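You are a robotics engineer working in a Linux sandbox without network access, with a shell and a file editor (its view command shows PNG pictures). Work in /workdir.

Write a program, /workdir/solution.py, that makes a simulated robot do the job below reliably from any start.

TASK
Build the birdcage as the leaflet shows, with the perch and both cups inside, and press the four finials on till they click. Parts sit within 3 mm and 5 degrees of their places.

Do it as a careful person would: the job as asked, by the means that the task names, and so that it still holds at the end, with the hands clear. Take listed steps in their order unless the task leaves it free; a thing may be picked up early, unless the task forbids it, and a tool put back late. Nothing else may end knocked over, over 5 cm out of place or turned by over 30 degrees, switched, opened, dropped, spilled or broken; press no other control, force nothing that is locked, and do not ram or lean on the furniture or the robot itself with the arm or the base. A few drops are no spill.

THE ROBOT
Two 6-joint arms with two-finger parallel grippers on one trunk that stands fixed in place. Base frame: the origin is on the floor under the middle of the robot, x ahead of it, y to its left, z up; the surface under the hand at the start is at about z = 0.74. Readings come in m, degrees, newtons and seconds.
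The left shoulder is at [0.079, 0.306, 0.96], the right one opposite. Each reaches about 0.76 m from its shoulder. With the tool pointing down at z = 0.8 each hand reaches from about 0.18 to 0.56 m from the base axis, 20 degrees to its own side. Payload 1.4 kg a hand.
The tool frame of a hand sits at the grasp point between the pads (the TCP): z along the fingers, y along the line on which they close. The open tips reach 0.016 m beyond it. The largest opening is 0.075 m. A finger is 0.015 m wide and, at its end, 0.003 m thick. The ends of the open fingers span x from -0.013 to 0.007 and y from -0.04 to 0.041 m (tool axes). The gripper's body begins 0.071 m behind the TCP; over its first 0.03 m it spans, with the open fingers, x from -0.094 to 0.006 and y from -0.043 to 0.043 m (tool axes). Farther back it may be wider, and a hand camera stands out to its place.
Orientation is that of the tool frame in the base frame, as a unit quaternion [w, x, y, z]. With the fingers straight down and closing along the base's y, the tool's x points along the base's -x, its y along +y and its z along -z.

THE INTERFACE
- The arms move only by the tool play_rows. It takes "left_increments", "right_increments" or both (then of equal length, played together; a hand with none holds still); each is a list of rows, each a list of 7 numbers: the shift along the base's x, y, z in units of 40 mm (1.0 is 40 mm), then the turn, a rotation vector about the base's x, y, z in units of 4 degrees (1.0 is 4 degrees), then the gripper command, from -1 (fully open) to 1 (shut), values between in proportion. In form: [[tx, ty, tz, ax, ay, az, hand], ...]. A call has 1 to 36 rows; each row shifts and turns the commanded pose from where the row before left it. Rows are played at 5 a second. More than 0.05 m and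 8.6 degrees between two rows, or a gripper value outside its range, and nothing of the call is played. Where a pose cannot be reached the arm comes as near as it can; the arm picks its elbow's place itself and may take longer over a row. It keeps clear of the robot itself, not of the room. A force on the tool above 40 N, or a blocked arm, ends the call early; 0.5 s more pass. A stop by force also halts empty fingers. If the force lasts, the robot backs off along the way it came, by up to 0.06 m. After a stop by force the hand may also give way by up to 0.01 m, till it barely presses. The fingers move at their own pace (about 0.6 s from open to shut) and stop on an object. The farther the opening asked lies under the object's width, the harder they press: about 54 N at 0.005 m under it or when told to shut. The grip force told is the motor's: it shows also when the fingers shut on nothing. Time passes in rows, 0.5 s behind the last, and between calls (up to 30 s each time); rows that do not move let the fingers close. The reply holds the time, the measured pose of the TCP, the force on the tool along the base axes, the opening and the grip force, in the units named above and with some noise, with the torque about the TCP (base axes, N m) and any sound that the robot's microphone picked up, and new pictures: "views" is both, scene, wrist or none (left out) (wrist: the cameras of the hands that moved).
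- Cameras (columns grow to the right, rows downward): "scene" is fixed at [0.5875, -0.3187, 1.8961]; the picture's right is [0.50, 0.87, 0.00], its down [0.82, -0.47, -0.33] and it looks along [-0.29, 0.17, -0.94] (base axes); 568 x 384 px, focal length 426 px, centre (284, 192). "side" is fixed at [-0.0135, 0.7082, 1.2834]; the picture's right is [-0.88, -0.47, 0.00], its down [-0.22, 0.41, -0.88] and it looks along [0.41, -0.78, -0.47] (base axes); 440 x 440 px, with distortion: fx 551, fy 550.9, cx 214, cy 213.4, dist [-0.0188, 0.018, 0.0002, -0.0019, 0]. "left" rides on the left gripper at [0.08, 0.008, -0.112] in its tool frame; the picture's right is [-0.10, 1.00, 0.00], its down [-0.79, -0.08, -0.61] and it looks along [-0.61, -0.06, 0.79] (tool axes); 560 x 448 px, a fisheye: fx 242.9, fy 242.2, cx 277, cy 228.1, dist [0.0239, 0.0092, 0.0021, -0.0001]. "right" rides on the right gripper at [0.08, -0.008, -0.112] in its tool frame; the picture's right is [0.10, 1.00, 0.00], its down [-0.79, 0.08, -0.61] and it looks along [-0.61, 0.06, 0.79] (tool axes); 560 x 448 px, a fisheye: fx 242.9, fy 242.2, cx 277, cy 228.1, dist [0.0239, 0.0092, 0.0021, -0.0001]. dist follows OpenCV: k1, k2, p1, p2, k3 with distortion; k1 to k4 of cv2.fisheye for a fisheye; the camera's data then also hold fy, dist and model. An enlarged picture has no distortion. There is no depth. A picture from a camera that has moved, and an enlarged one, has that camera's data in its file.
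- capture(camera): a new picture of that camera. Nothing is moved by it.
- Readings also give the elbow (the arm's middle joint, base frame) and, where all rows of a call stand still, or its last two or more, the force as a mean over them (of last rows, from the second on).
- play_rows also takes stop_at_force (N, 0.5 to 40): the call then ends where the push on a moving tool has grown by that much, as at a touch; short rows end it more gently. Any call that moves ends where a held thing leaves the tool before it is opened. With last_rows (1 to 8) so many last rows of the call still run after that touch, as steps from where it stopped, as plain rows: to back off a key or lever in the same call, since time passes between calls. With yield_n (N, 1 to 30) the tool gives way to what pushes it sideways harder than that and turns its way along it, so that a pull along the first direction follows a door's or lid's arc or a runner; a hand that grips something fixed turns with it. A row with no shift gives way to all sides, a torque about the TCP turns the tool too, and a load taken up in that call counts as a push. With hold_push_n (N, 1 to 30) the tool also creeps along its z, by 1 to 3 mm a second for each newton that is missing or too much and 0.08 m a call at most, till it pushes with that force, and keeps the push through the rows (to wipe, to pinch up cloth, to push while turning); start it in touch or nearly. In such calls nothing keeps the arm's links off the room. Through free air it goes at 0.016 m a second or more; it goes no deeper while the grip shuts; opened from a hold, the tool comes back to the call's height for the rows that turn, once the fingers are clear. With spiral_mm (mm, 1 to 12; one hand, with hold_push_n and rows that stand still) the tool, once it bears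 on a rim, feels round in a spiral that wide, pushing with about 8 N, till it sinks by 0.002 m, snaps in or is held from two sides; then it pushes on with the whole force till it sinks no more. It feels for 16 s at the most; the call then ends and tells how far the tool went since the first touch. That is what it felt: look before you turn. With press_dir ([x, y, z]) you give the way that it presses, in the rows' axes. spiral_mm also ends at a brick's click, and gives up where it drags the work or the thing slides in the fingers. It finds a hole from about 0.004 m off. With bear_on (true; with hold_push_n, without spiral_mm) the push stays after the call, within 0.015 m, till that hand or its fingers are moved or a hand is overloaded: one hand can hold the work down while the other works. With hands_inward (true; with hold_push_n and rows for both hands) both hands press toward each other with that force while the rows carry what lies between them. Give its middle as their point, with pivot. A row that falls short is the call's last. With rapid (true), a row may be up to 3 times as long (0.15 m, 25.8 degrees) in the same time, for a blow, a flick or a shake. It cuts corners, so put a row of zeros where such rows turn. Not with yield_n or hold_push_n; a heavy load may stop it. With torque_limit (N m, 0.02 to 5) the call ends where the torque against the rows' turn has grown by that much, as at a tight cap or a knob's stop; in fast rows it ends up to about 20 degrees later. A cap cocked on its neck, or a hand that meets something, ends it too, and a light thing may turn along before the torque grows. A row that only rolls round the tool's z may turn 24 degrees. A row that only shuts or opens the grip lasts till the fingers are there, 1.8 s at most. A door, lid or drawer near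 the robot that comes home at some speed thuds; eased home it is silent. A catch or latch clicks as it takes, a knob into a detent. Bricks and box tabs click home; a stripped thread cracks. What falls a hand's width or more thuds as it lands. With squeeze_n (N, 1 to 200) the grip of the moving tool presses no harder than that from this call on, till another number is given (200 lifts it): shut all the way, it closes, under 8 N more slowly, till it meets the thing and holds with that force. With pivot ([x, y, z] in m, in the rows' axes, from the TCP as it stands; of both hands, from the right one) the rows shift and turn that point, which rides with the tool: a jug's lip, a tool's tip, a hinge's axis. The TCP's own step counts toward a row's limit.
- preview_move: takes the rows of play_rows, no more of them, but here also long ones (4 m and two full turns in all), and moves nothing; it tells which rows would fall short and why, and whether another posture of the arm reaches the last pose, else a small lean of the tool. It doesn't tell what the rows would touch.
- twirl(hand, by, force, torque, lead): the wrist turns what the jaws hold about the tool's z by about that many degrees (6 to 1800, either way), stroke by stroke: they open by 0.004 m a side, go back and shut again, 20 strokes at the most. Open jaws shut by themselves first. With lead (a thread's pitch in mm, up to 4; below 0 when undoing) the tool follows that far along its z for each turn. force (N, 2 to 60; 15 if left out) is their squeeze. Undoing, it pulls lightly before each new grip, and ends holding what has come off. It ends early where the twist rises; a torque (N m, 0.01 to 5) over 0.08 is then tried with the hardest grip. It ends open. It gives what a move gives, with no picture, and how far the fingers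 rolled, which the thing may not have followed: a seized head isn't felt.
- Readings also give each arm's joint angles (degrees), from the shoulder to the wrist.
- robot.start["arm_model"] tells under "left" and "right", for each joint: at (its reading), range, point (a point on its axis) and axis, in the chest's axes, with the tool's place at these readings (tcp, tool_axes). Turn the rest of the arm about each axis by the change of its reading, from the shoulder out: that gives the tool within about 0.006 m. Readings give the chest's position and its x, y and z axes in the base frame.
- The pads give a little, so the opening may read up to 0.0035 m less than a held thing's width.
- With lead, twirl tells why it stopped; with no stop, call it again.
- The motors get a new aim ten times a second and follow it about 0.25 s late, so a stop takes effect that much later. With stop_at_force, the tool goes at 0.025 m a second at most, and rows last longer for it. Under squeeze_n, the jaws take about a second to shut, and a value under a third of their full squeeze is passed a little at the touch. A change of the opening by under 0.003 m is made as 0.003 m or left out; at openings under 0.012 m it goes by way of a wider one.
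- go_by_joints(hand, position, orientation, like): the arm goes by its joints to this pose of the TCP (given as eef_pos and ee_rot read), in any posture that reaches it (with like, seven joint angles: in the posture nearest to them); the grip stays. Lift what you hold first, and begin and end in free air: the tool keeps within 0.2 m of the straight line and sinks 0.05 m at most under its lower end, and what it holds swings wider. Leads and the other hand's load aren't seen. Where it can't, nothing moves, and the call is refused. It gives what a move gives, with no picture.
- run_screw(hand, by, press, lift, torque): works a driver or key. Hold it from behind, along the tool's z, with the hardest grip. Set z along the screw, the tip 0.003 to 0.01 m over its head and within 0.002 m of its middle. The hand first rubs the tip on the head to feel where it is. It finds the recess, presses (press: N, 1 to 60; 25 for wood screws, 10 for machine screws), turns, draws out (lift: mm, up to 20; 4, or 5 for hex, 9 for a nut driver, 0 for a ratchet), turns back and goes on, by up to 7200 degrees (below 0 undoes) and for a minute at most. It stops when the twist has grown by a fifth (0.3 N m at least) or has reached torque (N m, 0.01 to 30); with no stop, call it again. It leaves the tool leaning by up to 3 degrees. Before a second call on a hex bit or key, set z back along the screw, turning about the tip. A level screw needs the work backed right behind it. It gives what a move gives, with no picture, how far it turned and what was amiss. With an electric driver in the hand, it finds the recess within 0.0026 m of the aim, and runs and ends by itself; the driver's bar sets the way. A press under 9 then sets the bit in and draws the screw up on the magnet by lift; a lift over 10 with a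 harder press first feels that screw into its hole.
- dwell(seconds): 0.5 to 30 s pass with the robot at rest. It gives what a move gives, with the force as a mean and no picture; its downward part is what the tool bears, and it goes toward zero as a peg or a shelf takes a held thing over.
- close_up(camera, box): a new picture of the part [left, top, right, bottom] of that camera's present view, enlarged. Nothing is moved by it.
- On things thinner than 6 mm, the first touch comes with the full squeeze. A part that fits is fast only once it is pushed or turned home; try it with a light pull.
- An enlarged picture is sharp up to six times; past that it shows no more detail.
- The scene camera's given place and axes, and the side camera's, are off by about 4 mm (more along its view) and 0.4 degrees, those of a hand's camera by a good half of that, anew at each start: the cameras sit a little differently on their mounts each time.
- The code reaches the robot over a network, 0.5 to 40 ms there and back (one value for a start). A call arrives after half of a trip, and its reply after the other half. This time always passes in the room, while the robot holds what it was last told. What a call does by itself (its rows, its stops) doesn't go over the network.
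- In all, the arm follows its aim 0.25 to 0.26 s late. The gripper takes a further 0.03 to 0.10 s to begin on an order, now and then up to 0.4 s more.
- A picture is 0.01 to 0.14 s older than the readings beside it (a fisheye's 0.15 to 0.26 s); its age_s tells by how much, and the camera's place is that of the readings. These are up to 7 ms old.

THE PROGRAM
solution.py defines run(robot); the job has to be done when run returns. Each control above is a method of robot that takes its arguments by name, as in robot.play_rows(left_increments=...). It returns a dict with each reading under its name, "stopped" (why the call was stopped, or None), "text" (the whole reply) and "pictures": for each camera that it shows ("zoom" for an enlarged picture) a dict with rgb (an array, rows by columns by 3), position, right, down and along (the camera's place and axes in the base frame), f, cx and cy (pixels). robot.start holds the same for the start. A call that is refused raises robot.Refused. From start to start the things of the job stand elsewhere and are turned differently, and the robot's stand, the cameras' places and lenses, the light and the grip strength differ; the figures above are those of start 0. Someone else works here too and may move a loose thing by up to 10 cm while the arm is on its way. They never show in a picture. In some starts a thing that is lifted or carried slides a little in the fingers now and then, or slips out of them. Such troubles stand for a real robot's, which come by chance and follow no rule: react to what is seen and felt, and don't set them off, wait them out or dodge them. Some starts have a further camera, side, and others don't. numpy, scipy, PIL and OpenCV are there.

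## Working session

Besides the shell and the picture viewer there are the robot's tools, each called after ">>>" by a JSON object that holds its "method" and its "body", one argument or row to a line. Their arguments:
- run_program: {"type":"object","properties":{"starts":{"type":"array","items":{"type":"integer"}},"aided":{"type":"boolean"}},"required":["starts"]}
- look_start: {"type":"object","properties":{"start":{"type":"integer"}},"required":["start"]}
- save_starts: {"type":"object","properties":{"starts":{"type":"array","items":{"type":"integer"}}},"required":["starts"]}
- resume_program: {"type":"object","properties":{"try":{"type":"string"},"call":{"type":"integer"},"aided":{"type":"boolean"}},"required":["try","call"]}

Start 0 reads:
clock: 0.0
left_eef_pos: [0.3015, 0.3917, 0.9635]
left_ee_rot: [-0.001, 0.0, 1.0, 0.004]
left_force: [0.3, 0.5, 0.1]
left_torque: [-0.01, 0.0, 0.01]
left_opening: 0.075
left_gripper_force: 0.1
left_joint angles: [-17.5, 6.1, 0.0, 101.9, 71.9, 90.5, -17.5]
left_elbow: [0.106, 0.3142, 1.2229]
right_eef_pos: [0.3172, -0.2345, 1.0013]
right_ee_rot: [-0.001, 0.0, 1.0, 0.001]
right_force: [-0.4, 0.8, -0.5]
right_torque: [0.0, 0.01, -0.01]
right_opening: 0.075
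right_gripper_force: 0.0
right_joint angles: [12.2, 8.2, 0.0, 91.0, 80.9, 89.9, 12.2]
right_elbow: [0.1162, -0.288, 1.221]
chest position: [-0.0001, -0.0002, 0.9599]
chest axes: [[1.0, -0.0004, 0.0], [0.0004, 1.0, 0.0], [0.0, 0.0, 1.0]]
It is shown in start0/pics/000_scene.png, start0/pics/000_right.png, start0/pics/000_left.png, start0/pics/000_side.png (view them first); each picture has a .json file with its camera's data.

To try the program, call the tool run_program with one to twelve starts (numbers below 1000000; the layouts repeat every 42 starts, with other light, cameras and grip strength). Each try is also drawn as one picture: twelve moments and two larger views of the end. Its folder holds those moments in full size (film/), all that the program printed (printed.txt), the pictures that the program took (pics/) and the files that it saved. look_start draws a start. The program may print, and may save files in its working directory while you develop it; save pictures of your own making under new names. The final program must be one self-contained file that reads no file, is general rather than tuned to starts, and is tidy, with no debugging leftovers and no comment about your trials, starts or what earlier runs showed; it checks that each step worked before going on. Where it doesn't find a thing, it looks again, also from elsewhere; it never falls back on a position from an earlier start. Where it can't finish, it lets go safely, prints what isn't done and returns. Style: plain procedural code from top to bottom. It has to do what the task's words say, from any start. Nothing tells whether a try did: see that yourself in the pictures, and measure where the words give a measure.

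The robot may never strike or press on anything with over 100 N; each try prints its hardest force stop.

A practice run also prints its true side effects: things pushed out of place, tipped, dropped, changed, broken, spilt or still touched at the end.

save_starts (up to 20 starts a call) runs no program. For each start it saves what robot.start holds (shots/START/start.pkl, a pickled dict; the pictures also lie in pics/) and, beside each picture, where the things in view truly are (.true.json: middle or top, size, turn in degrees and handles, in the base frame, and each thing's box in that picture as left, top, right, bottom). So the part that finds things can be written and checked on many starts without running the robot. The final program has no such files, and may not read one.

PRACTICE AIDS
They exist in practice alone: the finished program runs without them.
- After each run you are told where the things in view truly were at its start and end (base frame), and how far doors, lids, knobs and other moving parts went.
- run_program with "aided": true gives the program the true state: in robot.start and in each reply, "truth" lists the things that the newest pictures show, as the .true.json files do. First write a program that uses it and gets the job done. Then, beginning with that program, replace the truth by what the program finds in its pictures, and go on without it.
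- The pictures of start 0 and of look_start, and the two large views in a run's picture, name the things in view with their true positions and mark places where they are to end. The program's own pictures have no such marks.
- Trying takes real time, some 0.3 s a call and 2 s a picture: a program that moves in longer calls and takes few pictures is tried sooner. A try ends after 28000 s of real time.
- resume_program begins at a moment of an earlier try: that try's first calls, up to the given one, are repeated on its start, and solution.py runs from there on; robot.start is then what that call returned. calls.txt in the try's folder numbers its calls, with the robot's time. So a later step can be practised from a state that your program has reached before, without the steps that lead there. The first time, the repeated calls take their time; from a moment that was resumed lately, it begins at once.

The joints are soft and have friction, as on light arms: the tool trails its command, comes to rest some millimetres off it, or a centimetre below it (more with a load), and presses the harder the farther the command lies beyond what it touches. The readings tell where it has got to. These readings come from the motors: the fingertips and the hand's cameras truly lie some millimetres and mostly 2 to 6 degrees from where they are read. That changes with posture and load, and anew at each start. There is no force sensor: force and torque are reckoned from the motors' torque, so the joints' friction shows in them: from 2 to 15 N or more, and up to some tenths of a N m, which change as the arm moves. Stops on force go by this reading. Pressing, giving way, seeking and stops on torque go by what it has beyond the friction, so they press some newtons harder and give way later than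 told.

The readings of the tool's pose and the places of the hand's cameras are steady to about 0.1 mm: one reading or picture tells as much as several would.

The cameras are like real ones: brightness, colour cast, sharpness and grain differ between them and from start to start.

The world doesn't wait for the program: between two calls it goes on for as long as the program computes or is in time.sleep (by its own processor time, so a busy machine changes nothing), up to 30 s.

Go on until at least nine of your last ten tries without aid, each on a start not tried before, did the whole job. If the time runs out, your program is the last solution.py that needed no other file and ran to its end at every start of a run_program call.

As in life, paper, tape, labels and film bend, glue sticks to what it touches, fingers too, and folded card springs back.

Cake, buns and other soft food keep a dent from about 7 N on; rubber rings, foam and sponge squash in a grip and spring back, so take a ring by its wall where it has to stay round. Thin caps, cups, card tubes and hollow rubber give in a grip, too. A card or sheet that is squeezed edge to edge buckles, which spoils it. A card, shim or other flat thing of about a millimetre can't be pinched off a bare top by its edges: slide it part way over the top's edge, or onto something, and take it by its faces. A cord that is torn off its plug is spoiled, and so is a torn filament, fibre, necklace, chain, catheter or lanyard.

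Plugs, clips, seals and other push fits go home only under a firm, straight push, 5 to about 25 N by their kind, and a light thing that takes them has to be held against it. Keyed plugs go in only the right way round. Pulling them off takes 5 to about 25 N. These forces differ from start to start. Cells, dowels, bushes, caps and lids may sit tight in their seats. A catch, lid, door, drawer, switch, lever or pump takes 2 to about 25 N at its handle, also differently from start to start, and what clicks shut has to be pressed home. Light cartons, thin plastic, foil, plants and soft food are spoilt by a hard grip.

```bash
cd /workdir; ls -laR . | head -50; cat start0/pics/*.json; nproc; free -g; python3 -c "import cv2, scipy, numpy; print(cv2.__version__, scipy.__version__, numpy.__version__)"
```

```text
.:
total 16
drwxr-xr-x  4 agent agent 4096 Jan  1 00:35 .
drwxr-xr-x 22 root  root  4096 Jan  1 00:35 ..
drwxr-xr-x  2 agent agent 4096 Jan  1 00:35 pics
drwxr-xr-x  3 agent agent 4096 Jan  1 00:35 start0

./pics:
total 8
drwxr-xr-x 2 agent agent 4096 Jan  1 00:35 .
drwxr-xr-x 4 agent agent 4096 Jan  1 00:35 ..

./start0:
total 12
drwxr-xr-x 3 agent agent 4096 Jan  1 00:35 .
drwxr-xr-x 4 agent agent 4096 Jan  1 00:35 ..
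drwxr-xr-x 2 agent agent 4096 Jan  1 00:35 pics

./start0/pics:
total 1364
drwxr-xr-x 2 agent agent   4096 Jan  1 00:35 .
drwxr-xr-x 3 agent agent   4096 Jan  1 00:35 ..
-rw-r--r-- 1 agent agent    275 Jan  1  1970 000_left.json
-rw-r--r-- 1 agent agent 346989 Jan  1  1970 000_left.png
-rw-r--r-- 1 agent agent    275 Jan  1  1970 000_right.json
-rw-r--r-- 1 agent agent 347354 Jan  1  1970 000_right.png
-rw-r--r-- 1 agent agent    196 Jan  1  1970 000_scene.json
-rw-r--r-- 1 agent agent 399045 Jan  1  1970 000_scene.png
-rw-r--r-- 1 agent agent    278 Jan  1  1970 000_side.json
-rw-r--r-- 1 agent agent 271108 Jan  1  1970 000_side.png
{"position": [0.2223, 0.3977, 1.0759], "right": [0.0965, 0.9953, 0.0091], "down": [0.7866, -0.0819, 0.6119], "along": [0.6098, -0.0519, -0.7908], "f": 242.9, "cx": 277.0, "cy": 228.1, "fy": 242.2, "dist": [0.0239, 0.0092, 0.0021, -0.0001], "model": "fisheye", "age_s": 0.182}{"position": [0.2382, -0.2426, 1.1124], "right": [-0.0986, 0.9952, 0.0012], "down": [0.7867, 0.0772, 0.6126], "along": [0.6095, 0.0613, -0.7904], "f": 242.9, "cx": 277.0, "cy": 228.1, "fy": 242.2, "dist": [0.0239, 0.0092, 0.0021, -0.0001], "model": "fisheye", "age_s": 0.198}{"position": [0.5875, -0.3187, 1.8961], "right": [0.4955, 0.8686, 0.0], "down": [0.819, -0.4672, -0.3331], "along": [-0.2893, 0.165, -0.9429], "f": 425.8, "cx": 284.0, "cy": 192.0, "age_s": 0.015}{"position": [-0.0135, 0.7082, 1.2834], "right": [-0.8831, -0.4692, 0.0], "down": [-0.2193, 0.4127, -0.8841], "along": [0.4148, -0.7807, -0.4674], "f": 551.0, "cx": 214.0, "cy": 213.4, "fy": 550.9, "dist": [-0.0188, 0.018, 0.0002, -0.0019, 0], "model": "radial", "age_s": 0.039}2
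               total        used        free      shared  buff/cache   available
Mem:               3           0           3           0           0           3
Swap:              0           0           0
4.12.0 1.16.1 2.3.5
```

View /workdir/start0/pics/000_scene.png

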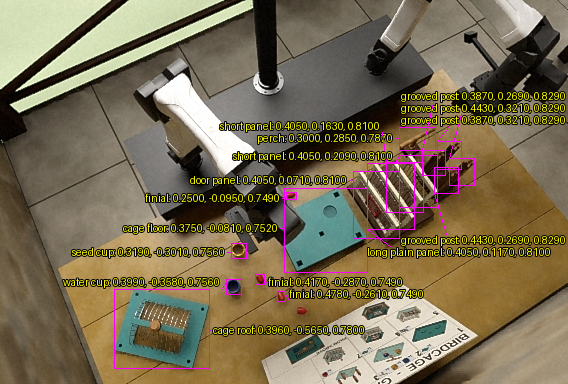

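View /workdir/start0/pics/000_right.png

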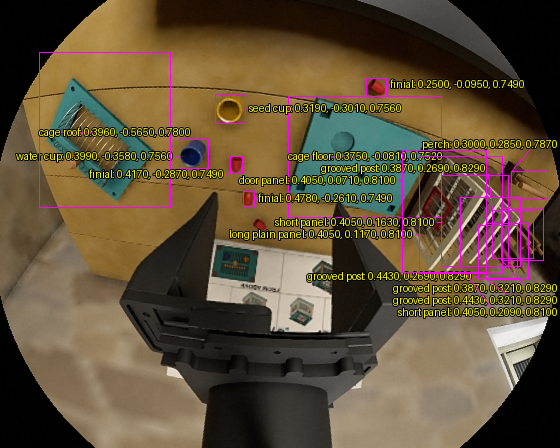

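View /workdir/start0/pics/000_left.png

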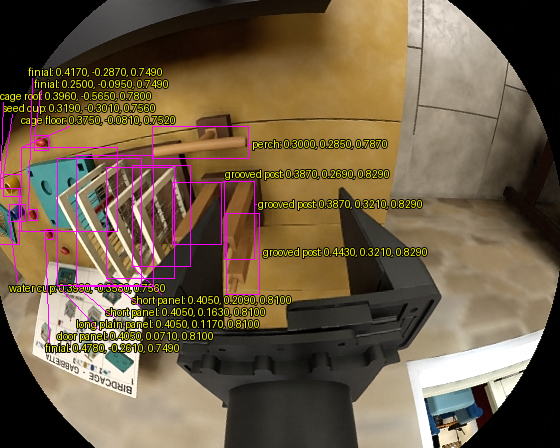

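View /workdir/start0/pics/000_side.png

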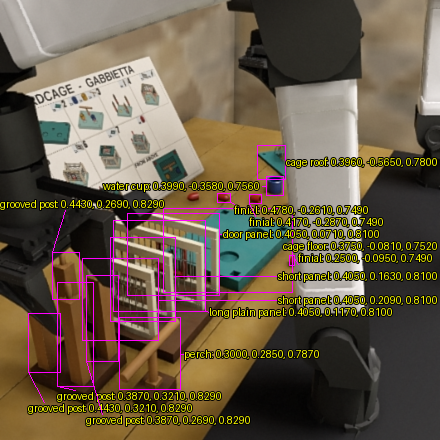

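>>> {"method": "save_starts", "body": {
  "starts": [0,1,2,3,4,5,6,7,8,9,10,11,12,13,14,15,16,17,18,19]
}}

```text
shots/0: start.pkl, pics/000_scene.true.json, pics/000_right.true.json, pics/000_left.true.json, pics/000_side.true.json
shots/1: start.pkl, pics/000_scene.true.json, pics/000_right.true.json, pics/000_left.true.json, pics/000_side.true.json
shots/2: start.pkl, pics/000_scene.true.json, pics/000_right.true.json, pics/000_left.true.json, pics/000_side.true.json
shots/3: start.pkl, pics/000_scene.true.json, pics/000_right.true.json, pics/000_left.true.json, pics/000_side.true.json
shots/4: start.pkl, pics/000_scene.true.json, pics/000_right.true.json, pics/000_left.true.json, pics/000_side.true.json
shots/5: start.pkl, pics/000_scene.true.json, pics/000_right.true.json, pics/000_left.true.json, pics/000_side.true.json
shots/6: start.pkl, pics/000_scene.true.json, pics/000_right.true.json, pics/000_left.true.json, pics/000_side.true.json
shots/7: start.pkl, pics/000_scene.true.json, pics/000_right.true.json, pics/000_left.true.json, pics/000_side.true.json
shots/8: start.pkl, pics/000_scene.true.json, pics/000_right.true.json, pics/000_left.true.json, pics/000_side.true.json
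shots/9: start.pkl, pics/000_scene.true.json, pics/000_right.true.json, pics/000_left.true.json, pics/000_side.true.json
shots/10: start.pkl, pics/000_scene.true.json, pics/000_right.true.json, pics/000_left.true.json, pics/000_side.true.json
shots/11: start.pkl, pics/000_scene.true.json, pics/000_right.true.json, pics/000_left.true.json, pics/000_side.true.json
shots/12: start.pkl, pics/000_scene.true.json, pics/000_right.true.json, pics/000_left.true.json, pics/000_side.true.json
shots/13: start.pkl, pics/000_scene.true.json, pics/000_right.true.json, pics/000_left.true.json, pics/000_side.true.json
shots/14: start.pkl, pics/000_scene.true.json, pics/000_right.true.json, pics/000_left.true.json, pics/000_side.true.json
shots/15: start.pkl, pics/000_scene.true.json, pics/000_right.true.json, pics/000_left.true.json, pics/000_side.true.json
shots/16: start.pkl, pics/000_scene.true.json, pics/000_right.true.json, pics/000_left.true.json, pics/000_side.true.json
shots/17: start.pkl, pics/000_scene.true.json, pics/000_right.true.json, pics/000_left.true.json, pics/000_side.true.json
shots/18: start.pkl, pics/000_scene.true.json, pics/000_right.true.json, pics/000_left.true.json, pics/000_side.true.json
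shots/19: start.pkl, pics/000_scene.true.json, pics/000_right.true.json, pics/000_left.true.json, pics/000_side.true.json
```

```bash
cd /workdir; ls -R shots | head -40; cat shots/0/pics/*scene*.true.json
```

```text
shots:
0
1
10
11
12
13
14
15
16
17
18
19
2
3
4
5
6
7
8
9

shots/0:
pics
start.pkl

shots/0/pics:
000_left.json
000_left.png
000_left.true.json
000_right.json
000_right.png
000_right.true.json
000_scene.json
000_scene.png
000_scene.true.json
000_side.json
000_side.png
000_side.true.json

{"time_s": 0.0, "things": [{"name": "cage floor", "centre": [0.375, -0.081, 0.752], "size": [0.212, 0.162, 0.024], "yaw": -94.0, "tilt": 0, "foot_top_z": [0.74, 0.764], "box": [284, 188, 367, 272]}, {"name": "grooved post", "centre": [0.387, 0.321, 0.829], "size": [0.02, 0.02, 0.166], "yaw": -90.0, "tilt": 0, "foot_top_z": [0.746, 0.912], "box": [437, 141, 461, 169]}, {"name": "grooved post", "centre": [0.443, 0.321, 0.829], "size": [0.02, 0.02, 0.166], "yaw": -90.0, "tilt": 0, "foot_top_z": [0.746, 0.912], "box": [449, 158, 474, 185]}, {"name": "grooved post", "centre": [0.387, 0.269, 0.829], "size": [0.02, 0.02, 0.166], "yaw": -90.0, "tilt": 0, "foot_top_z": [0.746, 0.912], "box": [422, 150, 445, 175]}, {"name": "grooved post", "centre": [0.443, 0.269, 0.829], "size": [0.02, 0.02, 0.166], "yaw": -90.0, "tilt": 0, "foot_top_z": [0.746, 0.912], "box": [434, 167, 458, 193]}, {"name": "perch", "centre": [0.3, 0.285, 0.787], "size": [0.116, 0.016, 0.081], "yaw": -90.0, "tilt": 0, "foot_top_z": [0.747, 0.828], "box": [399, 127, 435, 150]}, {"name": "seed cup", "centre": [0.319, -0.301, 0.756], "size": [0.036, 0.036, 0.032], "yaw": 80.0, "tilt": 0, "foot_top_z": [0.74, 0.772], "box": [231, 243, 246, 258]}, {"name": "water cup", "centre": [0.399, -0.358, 0.756], "size": [0.036,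 0.036, 0.032], "yaw": 116.0, "tilt": 0, "foot_top_z": [0.74, 0.772], "box": [226, 279, 241, 294]}, {"name": "short panel", "centre": [0.405, 0.209, 0.81], "size": [0.119, 0.008, 0.128], "yaw": 0.0, "tilt": 0, "foot_top_z": [0.746, 0.874], "box": [399, 155, 437, 207]}, {"name": "short panel", "centre": [0.405, 0.163, 0.81], "size": [0.119, 0.008, 0.128], "yaw": 0.0, "tilt": 0, "foot_top_z": [0.746, 0.874], "box": [386, 162, 423, 212]}, {"name": "long plain panel", "centre": [0.405, 0.117, 0.81], "size": [0.169, 0.008, 0.128], "yaw": 0.0, "tilt": 0, "foot_top_z": [0.746, 0.874], "box": [367, 163, 414, 229]}, {"name": "door panel", "centre": [0.405, 0.071, 0.81], "size": [0.169, 0.008, 0.128], "yaw": 0.0, "tilt": 0, "foot_top_z": [0.746, 0.874], "box": [353, 171, 399, 238]}, {"name": "cage roof", "centre": [0.396, -0.565, 0.78], "size": [0.206, 0.156, 0.081], "yaw": -132.0, "tilt": 0, "foot_top_z": [0.74, 0.821], "box": [114, 289, 209, 368]}, {"name": "finial", "centre": [0.478, -0.261, 0.749], "size": [0.018, 0.018, 0.025], "yaw": 177.0, "tilt": 90, "foot_top_z": [0.74, 0.758], "box": [277, 291, 285, 301]}, {"name": "finial", "centre": [0.25, -0.095, 0.749], "size": [0.018, 0.018, 0.025], "yaw": 70.0, "tilt": 90, "foot_top_z": [0.74, 0.758], "box": [286, 192, 296, 199]}, {"name": "finial", "centre": [0.417, -0.287, 0.749], "size": [0.018, 0.018, 0.025], "yaw": -1.0, "tilt": 90, "foot_top_z": [0.74, 0.758], "box": [255, 274, 264, 284]}]}
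```

>>> {"method": "save_starts", "body": {
  "starts": [20,21,22,23,24,25,26,27,28,29,30,31,32,33,34,35,36,37,38,39]
}}

```text
shots/20: start.pkl, pics/000_scene.true.json, pics/000_right.true.json, pics/000_left.true.json, pics/000_side.true.json
shots/21: start.pkl, pics/000_scene.true.json, pics/000_right.true.json, pics/000_left.true.json, pics/000_side.true.json
shots/22: start.pkl, pics/000_scene.true.json, pics/000_right.true.json, pics/000_left.true.json, pics/000_side.true.json
shots/23: start.pkl, pics/000_scene.true.json, pics/000_right.true.json, pics/000_left.true.json, pics/000_side.true.json
shots/24: start.pkl, pics/000_scene.true.json, pics/000_right.true.json, pics/000_left.true.json, pics/000_side.true.json
shots/25: start.pkl, pics/000_scene.true.json, pics/000_right.true.json, pics/000_left.true.json, pics/000_side.true.json
shots/26: start.pkl, pics/000_scene.true.json, pics/000_right.true.json, pics/000_left.true.json, pics/000_side.true.json
shots/27: start.pkl, pics/000_scene.true.json, pics/000_right.true.json, pics/000_left.true.json, pics/000_side.true.json
shots/28: start.pkl, pics/000_scene.true.json, pics/000_right.true.json, pics/000_left.true.json, pics/000_side.true.json
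shots/29: start.pkl, pics/000_scene.true.json, pics/000_right.true.json, pics/000_left.true.json, pics/000_side.true.json
shots/30: start.pkl, pics/000_scene.true.json, pics/000_right.true.json, pics/000_left.true.json, pics/000_side.true.json
shots/31: start.pkl, pics/000_scene.true.json, pics/000_right.true.json, pics/000_left.true.json, pics/000_side.true.json
shots/32: start.pkl, pics/000_scene.true.json, pics/000_right.true.json, pics/000_left.true.json, pics/000_side.true.json
shots/33: start.pkl, pics/000_scene.true.json, pics/000_right.true.json, pics/000_left.true.json, pics/000_side.true.json
shots/34: start.pkl, pics/000_scene.true.json, pics/000_right.true.json, pics/000_left.true.json, pics/000_side.true.json
shots/35: start.pkl, pics/000_scene.true.json, pics/000_right.true.json, pics/000_left.true.json, pics/000_side.true.json
shots/36: start.pkl, pics/000_scene.true.json, pics/000_right.true.json, pics/000_left.true.json, pics/000_side.true.json
shots/37: start.pkl, pics/000_scene.true.json, pics/000_right.true.json, pics/000_left.true.json, pics/000_side.true.json
shots/38: start.pkl, pics/000_scene.true.json, pics/000_right.true.json, pics/000_left.true.json, pics/000_side.true.json
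shots/39: start.pkl, pics/000_scene.true.json, pics/000_right.true.json, pics/000_left.true.json, pics/000_side.true.json
```

```bash
cd /workdir; mkdir -p tools my; cat > tools/mont.py <<'E'
import sys,cv2,numpy as np
def mont(files,cols,out,scale=1.0):
    ims=[cv2.imread(f) if isinstance(f,str) else f for f in files]
    ims=[cv2.resize(i,None,fx=scale,fy=scale,interpolation=cv2.INTER_AREA if scale<1 else cv2.INTER_CUBIC) for i in ims]
    h=max(i.shape[0] for i in ims);w=max(i.shape[1] for i in ims)
    rows=(len(ims)+cols-1)//cols
    M=np.zeros((rows*h,cols*w,3),np.uint8)
    for k,i in enumerate(ims):
        M[k//cols*h:k//cols*h+i.shape[0],k%cols*w:k%cols*w+i.shape[1]]=i
    cv2.imwrite(out,M)
if __name__=="__main__":
    mont(sys.argv[4:],int(sys.argv[2]),sys.argv[1],float(sys.argv[3]))
E
python3 tools/mont.py my/m.png 3 1.0 shots/{0,1,2,3,4,5,6,7,8}/pics/000_scene.png
python3 - <<'E'
import pickle
s=pickle.load(open('/workdir/shots/0/start.pkl','rb'))
for k,v in s.items():
    if k=='pictures': print(k,{a:list(b.keys()) for a,b in v.items()})
    else: print(k,v)
E
```

```text
stopped None
text clock: 0.0
left_eef_pos: [0.3015, 0.3917, 0.9635]
left_ee_rot: [-0.001, 0.0, 1.0, 0.004]
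left_force: [0.3, 0.5, 0.1]
left_torque: [-0.01, 0.0, 0.01]
left_opening: 0.075
left_gripper_force: 0.1
left_joint angles: [-17.5, 6.1, 0.0, 101.9, 71.9, 90.5, -17.5]
left_elbow: [0.106, 0.3142, 1.2229]
right_eef_pos: [0.3172, -0.2345, 1.0013]
right_ee_rot: [-0.001, 0.0, 1.0, 0.001]
right_force: [-0.4, 0.8, -0.5]
right_torque: [0.0, 0.01, -0.01]
right_opening: 0.075
right_gripper_force: 0.0
right_joint angles: [12.2, 8.2, 0.0, 91.0, 80.9, 89.9, 12.2]
right_elbow: [0.1162, -0.288, 1.221]
chest position: [-0.0001, -0.0002, 0.9599]
chest axes: [[1.0, -0.0004, 0.0], [0.0004, 1.0, 0.0], [0.0, 0.0, 1.0]]
clock 0.0
left_eef_pos [0.3015, 0.3917, 0.9635]
left_ee_rot [-0.001, 0.0, 1.0, 0.004]
left_force [0.3, 0.5, 0.1]
left_torque [-0.01, 0.0, 0.01]
left_opening 0.075
left_gripper_force 0.1
left_joint angles [-17.5, 6.1, 0.0, 101.9, 71.9, 90.5, -17.5]
left_elbow [0.106, 0.3142, 1.2229]
right_eef_pos [0.3172, -0.2345, 1.0013]
right_ee_rot [-0.001, 0.0, 1.0, 0.001]
right_force [-0.4, 0.8, -0.5]
right_torque [0.0, 0.01, -0.01]
right_opening 0.075
right_gripper_force 0.0
right_joint angles [12.2, 8.2, 0.0, 91.0, 80.9, 89.9, 12.2]
right_elbow [0.1162, -0.288, 1.221]
chest position [-0.0001, -0.0002, 0.9599]
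chest axes [[1.0, -0.0004, 0.0], [0.0004, 1.0, 0.0], [0.0, 0.0, 1.0]]
pictures {'scene': ['position', 'right', 'down', 'along', 'f', 'cx', 'cy', 'age_s', 'rgb'], 'right': ['position', 'right', 'down', 'along', 'f', 'cx', 'cy', 'fy', 'dist', 'model', 'age_s', 'rgb'], 'left': ['position', 'right', 'down', 'along', 'f', 'cx', 'cy', 'fy', 'dist', 'model', 'age_s', 'rgb'], 'side': ['position', 'right', 'down', 'along', 'f', 'cx', 'cy', 'fy', 'dist', 'model', 'age_s', 'rgb']}
arm_model {'left': {'at': [-17.53, 6.09, 0.0, 101.9, 71.93, 90.54, -17.46], 'range': [[-148.0, 173.0], [-88.0, 118.0], [0.0, 0.0], [2.0, 175.0], [-88.0, 88.0], [2.0, 178.0], [-118.0, 118.0]], 'point': [[0.06, 0.3, -0.0409], [0.0791, 0.306, 0.0], [0.0791, 0.306, 0.0], [0.1058, 0.3144, 0.2625], [0.3457, 0.3902, 0.2439], [0.3834, 0.4021, 0.1699], [0.3457, 0.3906, 0.1346]], 'axis': [[0.0, 0.0, -1.0], [-0.3011, 0.9536, 0.0], [0.0, 0.0, 0.0], [-0.3011, 0.9536, 0.0], [-0.3011, 0.9536, 0.0], [0.9536, 0.3011, 0.0012], [0.0017, -0.0093, 1.0]], 'slides': [False, False, False, False, False, False, False], 'tcp': [0.3015, 0.3917, 0.0037], 'tool_axes': [[-1.0, -0.0012, 0.0017], [-0.0012, 1.0, 0.0093], [-0.0017, 0.0093, -1.0]]}, 'right': {'at': [12.24, 8.18, 0.0, 91.0, 80.93, 89.9, 12.18], 'range': [[-148.0, 173.0], [-88.0, 118.0], [0.0, 0.0], [2.0, 175.0], [-88.0, 88.0], [2.0, 178.0], [-118.0, 118.0]], 'point': [[0.06, -0.3, -0.0409], [0.0795, -0.2957, 0.0], [0.0795, -0.2957, 0.0], [0.1162, -0.2878, 0.2613], [0.362, -0.2345, 0.2815], [0.4004, -0.2262, 0.2074], [0.3618, -0.2345, 0.1722]], 'axis': [[0.0, 0.0, 1.0], [-0.212, 0.9773, 0.0], [0.0, 0.0, 0.0], [-0.212, 0.9773, 0.0], [-0.212, 0.9773, 0.0], [-0.9773, -0.212, 0.0018], [-0.0022, 0.0014, -1.0]], 'slides': [False, False, False, False, False, False, False], 'tcp': [0.3175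, -0.2344, 0.0413], 'tool_axes': [[-1.0, -0.0011, 0.0022], [-0.0011, 1.0, 0.0014], [-0.0022, 0.0014, -1.0]]}}
```

View /workdir/my/m.png

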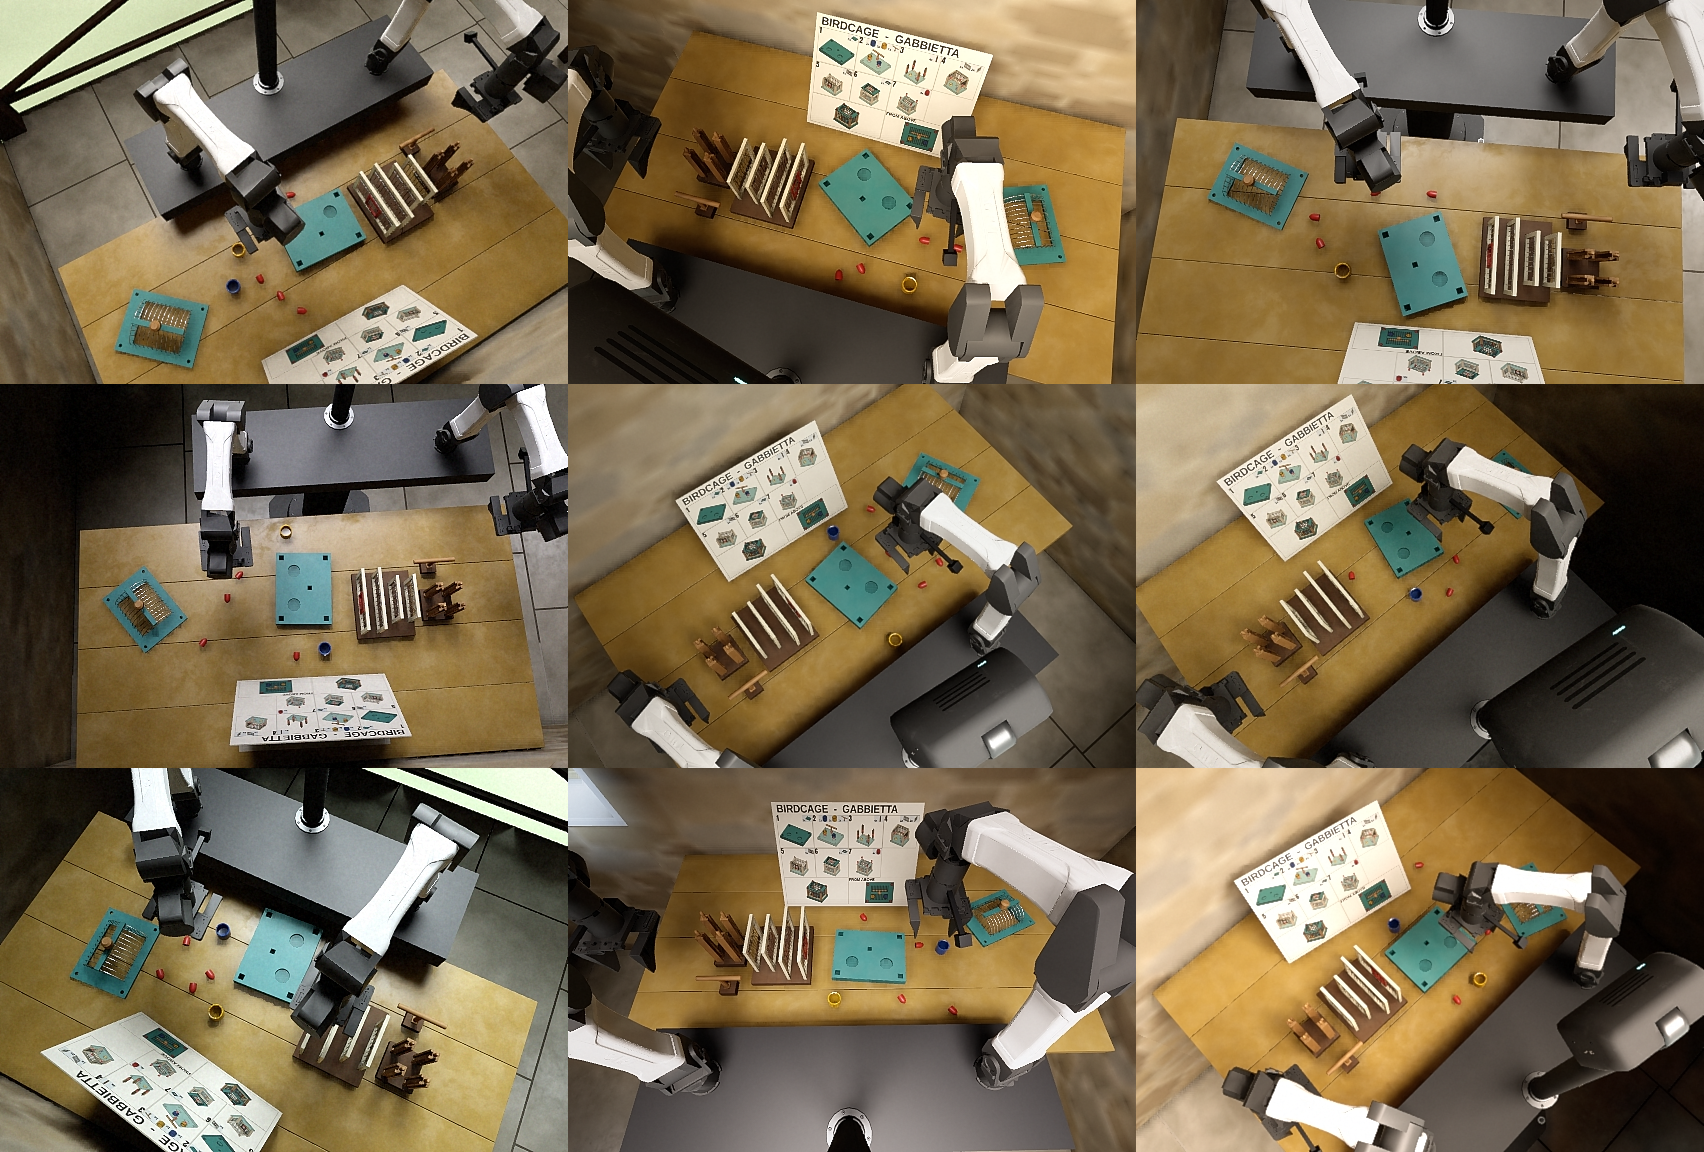

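>>> {"method": "save_starts", "body": {
  "starts": [40,41,42,43,44,45]
}}

```text
shots/40: start.pkl, pics/000_scene.true.json, pics/000_right.true.json, pics/000_left.true.json, pics/000_side.true.json
shots/41: start.pkl, pics/000_scene.true.json, pics/000_right.true.json, pics/000_left.true.json, pics/000_side.true.json
shots/42: start.pkl, pics/000_scene.true.json, pics/000_right.true.json, pics/000_left.true.json, pics/000_side.true.json
shots/43: start.pkl, pics/000_scene.true.json, pics/000_right.true.json, pics/000_left.true.json, pics/000_side.true.json
shots/44: start.pkl, pics/000_scene.true.json, pics/000_right.true.json, pics/000_left.true.json, pics/000_side.true.json
shots/45: start.pkl, pics/000_scene.true.json, pics/000_right.true.json, pics/000_left.true.json, pics/000_side.true.json
```

```bash
cd /workdir; cat > tools/truth.py <<'E'
import json,glob,pickle
def truth(s):
    out=[]
    for f in sorted(glob.glob(f'/workdir/shots/{s}/pics/*.true.json')):
        for t in json.load(open(f))['things']:
            if not any(o['name']==t['name'] and o['centre']==t['centre'] for o in out): out.append(t)
    return out
E
python3 - <<'E'
import sys; sys.path.insert(0,'tools')
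from truth import *
for s in range(46):
    T=truth(s)
    st=pickle.load(open(f'shots/{s}/start.pkl','rb'))
    def g(n): return ' '.join('(%.3f %.3f %.3f y%.0f t%d)'%(*t['centre'],t['yaw'],t['tilt']) for t in T if t['name']==n)
    print(s,'floor',g('cage floor'),'roof',g('cage roof'),'perch',g('perch'),'door',g('door panel'),'side' in st['pictures'])
E
```

```text
0 floor (0.375 -0.081 0.752 y-94 t0) roof (0.396 -0.565 0.780 y-132 t0) perch (0.300 0.285 0.787 y-90 t0) door (0.405 0.071 0.810 y0 t0) True
1 floor (0.443 -0.057 0.752 y53 t0) roof (0.478 -0.464 0.780 y-160 t0) perch (0.300 0.335 0.787 y-90 t0) door (0.405 0.121 0.810 y0 t0) True
2 floor (0.533 0.015 0.752 y-158 t0) roof (0.376 -0.412 0.780 y72 t0) perch (0.400 0.385 0.787 y-90 t0) door (0.505 0.171 0.810 y0 t0) True
3 floor (0.442 -0.138 0.752 y-4 t0) roof (0.469 -0.605 0.780 y37 t0) perch (0.400 0.235 0.787 y-90 t0) door (0.505 0.021 0.810 y0 t0) True
4 floor (0.423 -0.155 0.752 y10 t0) roof (0.515 -0.573 0.780 y24 t0) perch (0.350 0.235 0.787 y-90 t0) door (0.455 0.021 0.810 y0 t0) True
5 floor (0.489 -0.178 0.752 y170 t0) roof (0.411 -0.567 0.780 y-178 t0) perch (0.350 0.285 0.787 y-90 t0) door (0.455 0.071 0.810 y0 t0) True
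6 floor (0.289 0.068 0.752 y-176 t0) roof (0.460 -0.313 0.780 y-176 t0) perch (0.300 0.435 0.787 y-90 t0) door (0.405 0.221 0.810 y0 t0) True
7 floor (0.396 -0.065 0.752 y-94 t0) roof (0.540 -0.484 0.780 y-66 t0) perch (0.300 0.335 0.787 y-90 t0) door (0.405 0.121 0.810 y0 t0) True
8 floor (0.425 -0.100 0.752 y-90 t0) roof (0.336 -0.416 0.780 y-19 t0) perch (0.350 0.285 0.787 y-90 t0) door (0.455 0.071 0.810 y0 t0) True
9 floor (0.380 -0.117 0.752 y-89 t0) roof (0.319 -0.582 0.780 y27 t0) perch (0.300 0.235 0.787 y-90 t0) door (0.405 0.021 0.810 y0 t0) True
10 floor (0.319 0.040 0.752 y-10 t0) roof (0.535 -0.389 0.780 y172 t0) perch (0.300 0.385 0.787 y-90 t0) door (0.405 0.171 0.810 y0 t0) True
11 floor (0.347 -0.034 0.752 y-110 t0) roof (0.504 -0.481 0.780 y136 t0) perch (0.300 0.335 0.787 y-90 t0) door (0.405 0.121 0.810 y0 t0) True
12 floor (0.536 -0.002 0.752 y-96 t0) roof (0.449 -0.374 0.780 y163 t0) perch (0.400 0.385 0.787 y-90 t0) door (0.505 0.171 0.810 y0 t0) True
13 floor (0.386 -0.120 0.752 y-87 t0) roof (0.477 -0.538 0.780 y-61 t0) perch (0.300 0.285 0.787 y-90 t0) door (0.405 0.071 0.810 y0 t0) True
14 floor (0.438 -0.126 0.752 y-88 t0) roof (0.418 -0.582 0.780 y-51 t0) perch (0.350 0.235 0.787 y-90 t0) door (0.455 0.021 0.810 y0 t0) True
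15 floor (0.507 0.073 0.752 y-84 t0) roof (0.536 -0.425 0.780 y65 t0) perch (0.400 0.435 0.787 y-90 t0) door (0.505 0.221 0.810 y0 t0) True
16 floor (0.367 -0.026 0.752 y-93 t0) roof (0.571 -0.431 0.780 y-145 t0) perch (0.300 0.335 0.787 y-90 t0) door (0.405 0.121 0.810 y0 t0) True
17 floor (0.389 0.011 0.752 y177 t0) roof (0.429 -0.419 0.780 y-73 t0) perch (0.400 0.385 0.787 y-90 t0) door (0.505 0.171 0.810 y0 t0) True
18 floor (0.544 -0.046 0.752 y112 t0) roof (0.398 -0.499 0.780 y-72 t0) perch (0.400 0.335 0.787 y-90 t0) door (0.505 0.121 0.810 y0 t0) True
19 floor (0.408 -0.111 0.752 y-81 t0) roof (0.457 -0.560 0.780 y110 t0) perch (0.350 0.285 0.787 y-90 t0) door (0.455 0.071 0.810 y0 t0) True
20 floor (0.528 0.013 0.752 y-177 t0) roof (0.432 -0.372 0.780 y148 t0) perch (0.400 0.385 0.787 y-90 t0) door (0.505 0.171 0.810 y0 t0) True
21 floor (0.437 0.073 0.752 y-40 t0) roof (0.444 -0.400 0.780 y-93 t0) perch (0.300 0.435 0.787 y-90 t0) door (0.405 0.221 0.810 y0 t0) True
22 floor (0.319 0.073 0.752 y177 t0) roof (0.412 -0.363 0.780 y134 t0) perch (0.350 0.435 0.787 y-90 t0) door (0.455 0.221 0.810 y0 t0) True
23 floor (0.382 -0.165 0.752 y-87 t0) roof (0.504 -0.448 0.780 y-59 t0) perch (0.300 0.335 0.787 y-90 t0) door (0.405 0.121 0.810 y0 t0) True
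24 floor (0.256 -0.079 0.752 y-90 t0) roof (0.339 -0.502 0.780 y-159 t0) perch (0.300 0.285 0.787 y-90 t0) door (0.405 0.071 0.810 y0 t0) True
25 floor (0.556 -0.059 0.752 y-3 t0) roof (0.456 -0.394 0.780 y175 t0) perch (0.400 0.385 0.787 y-90 t0) door (0.505 0.171 0.810 y0 t0) True
26 floor (0.421 0.035 0.752 y177 t0) roof (0.527 -0.468 0.780 y-5 t0) perch (0.300 0.385 0.787 y-90 t0) door (0.405 0.171 0.810 y0 t0) True
27 floor (0.437 0.028 0.752 y-19 t0) roof (0.392 -0.418 0.780 y113 t0) perch (0.400 0.385 0.787 y-90 t0) door (0.505 0.171 0.810 y0 t0) True
28 floor (0.516 -0.101 0.752 y165 t0) roof (0.403 -0.559 0.780 y26 t0) perch (0.400 0.285 0.787 y-90 t0) door (0.505 0.071 0.810 y0 t0) True
29 floor (0.412 -0.010 0.752 y73 t0) roof (0.342 -0.387 0.780 y49 t0) perch (0.350 0.385 0.787 y-90 t0) door (0.455 0.171 0.810 y0 t0) True
30 floor (0.481 -0.083 0.752 y-91 t0) roof (0.495 -0.441 0.780 y178 t0) perch (0.400 0.285 0.787 y-90 t0) door (0.505 0.071 0.810 y0 t0) True
31 floor (0.282 0.011 0.752 y-65 t0) roof (0.358 -0.450 0.780 y-29 t0) perch (0.300 0.385 0.787 y-90 t0) door (0.405 0.171 0.810 y0 t0) True
32 floor (0.504 0.078 0.752 y-1 t0) roof (0.440 -0.458 0.780 y148 t0) perch (0.350 0.435 0.787 y-90 t0) door (0.455 0.221 0.810 y0 t0) True
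33 floor (0.386 -0.052 0.752 y-5 t0) roof (0.354 -0.520 0.780 y-135 t0) perch (0.300 0.285 0.787 y-90 t0) door (0.405 0.071 0.810 y0 t0) True
34 floor (0.489 -0.062 0.752 y-2 t0) roof (0.467 -0.528 0.780 y57 t0) perch (0.400 0.285 0.787 y-90 t0) door (0.505 0.071 0.810 y0 t0) True
35 floor (0.473 -0.083 0.752 y-103 t0) roof (0.511 -0.476 0.780 y-116 t0) perch (0.400 0.285 0.787 y-90 t0) door (0.505 0.071 0.810 y0 t0) True
36 floor (0.321 0.023 0.752 y81 t0) roof (0.378 -0.423 0.780 y-150 t0) perch (0.300 0.385 0.787 y-90 t0) door (0.405 0.171 0.810 y0 t0) True
37 floor (0.315 -0.110 0.752 y-136 t0) roof (0.273 -0.490 0.780 y-26 t0) perch (0.300 0.285 0.787 y-90 t0) door (0.405 0.071 0.810 y0 t0) True
38 floor (0.493 0.038 0.752 y12 t0) roof (0.530 -0.437 0.780 y106 t0) perch (0.350 0.385 0.787 y-90 t0) door (0.455 0.171 0.810 y0 t0) True
39 floor (0.541 0.015 0.752 y-24 t0) roof (0.406 -0.366 0.780 y81 t0) perch (0.400 0.385 0.787 y-90 t0) door (0.505 0.171 0.810 y0 t0) True
40 floor (0.527 -0.034 0.752 y19 t0) roof (0.540 -0.486 0.780 y-60 t0) perch (0.400 0.335 0.787 y-90 t0) door (0.505 0.121 0.810 y0 t0) True
41 floor (0.373 -0.141 0.752 y-93 t0) roof (0.350 -0.519 0.780 y-152 t0) perch (0.300 0.235 0.787 y-90 t0) door (0.405 0.021 0.810 y0 t0) True
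42 floor (0.375 -0.081 0.752 y-94 t0) roof (0.396 -0.565 0.780 y-132 t0) perch (0.300 0.285 0.787 y-90 t0) door (0.405 0.071 0.810 y0 t0) True
43 floor (0.443 -0.057 0.752 y53 t0) roof (0.478 -0.464 0.780 y-160 t0) perch (0.300 0.335 0.787 y-90 t0) door (0.405 0.121 0.810 y0 t0) True
44 floor (0.533 0.015 0.752 y-158 t0) roof (0.376 -0.412 0.780 y72 t0) perch (0.400 0.385 0.787 y-90 t0) door (0.505 0.171 0.810 y0 t0) True
45 floor (0.442 -0.138 0.752 y-4 t0) roof (0.469 -0.605 0.780 y37 t0) perch (0.400 0.235 0.787 y-90 t0) door (0.505 0.021 0.810 y0 t0) True
```

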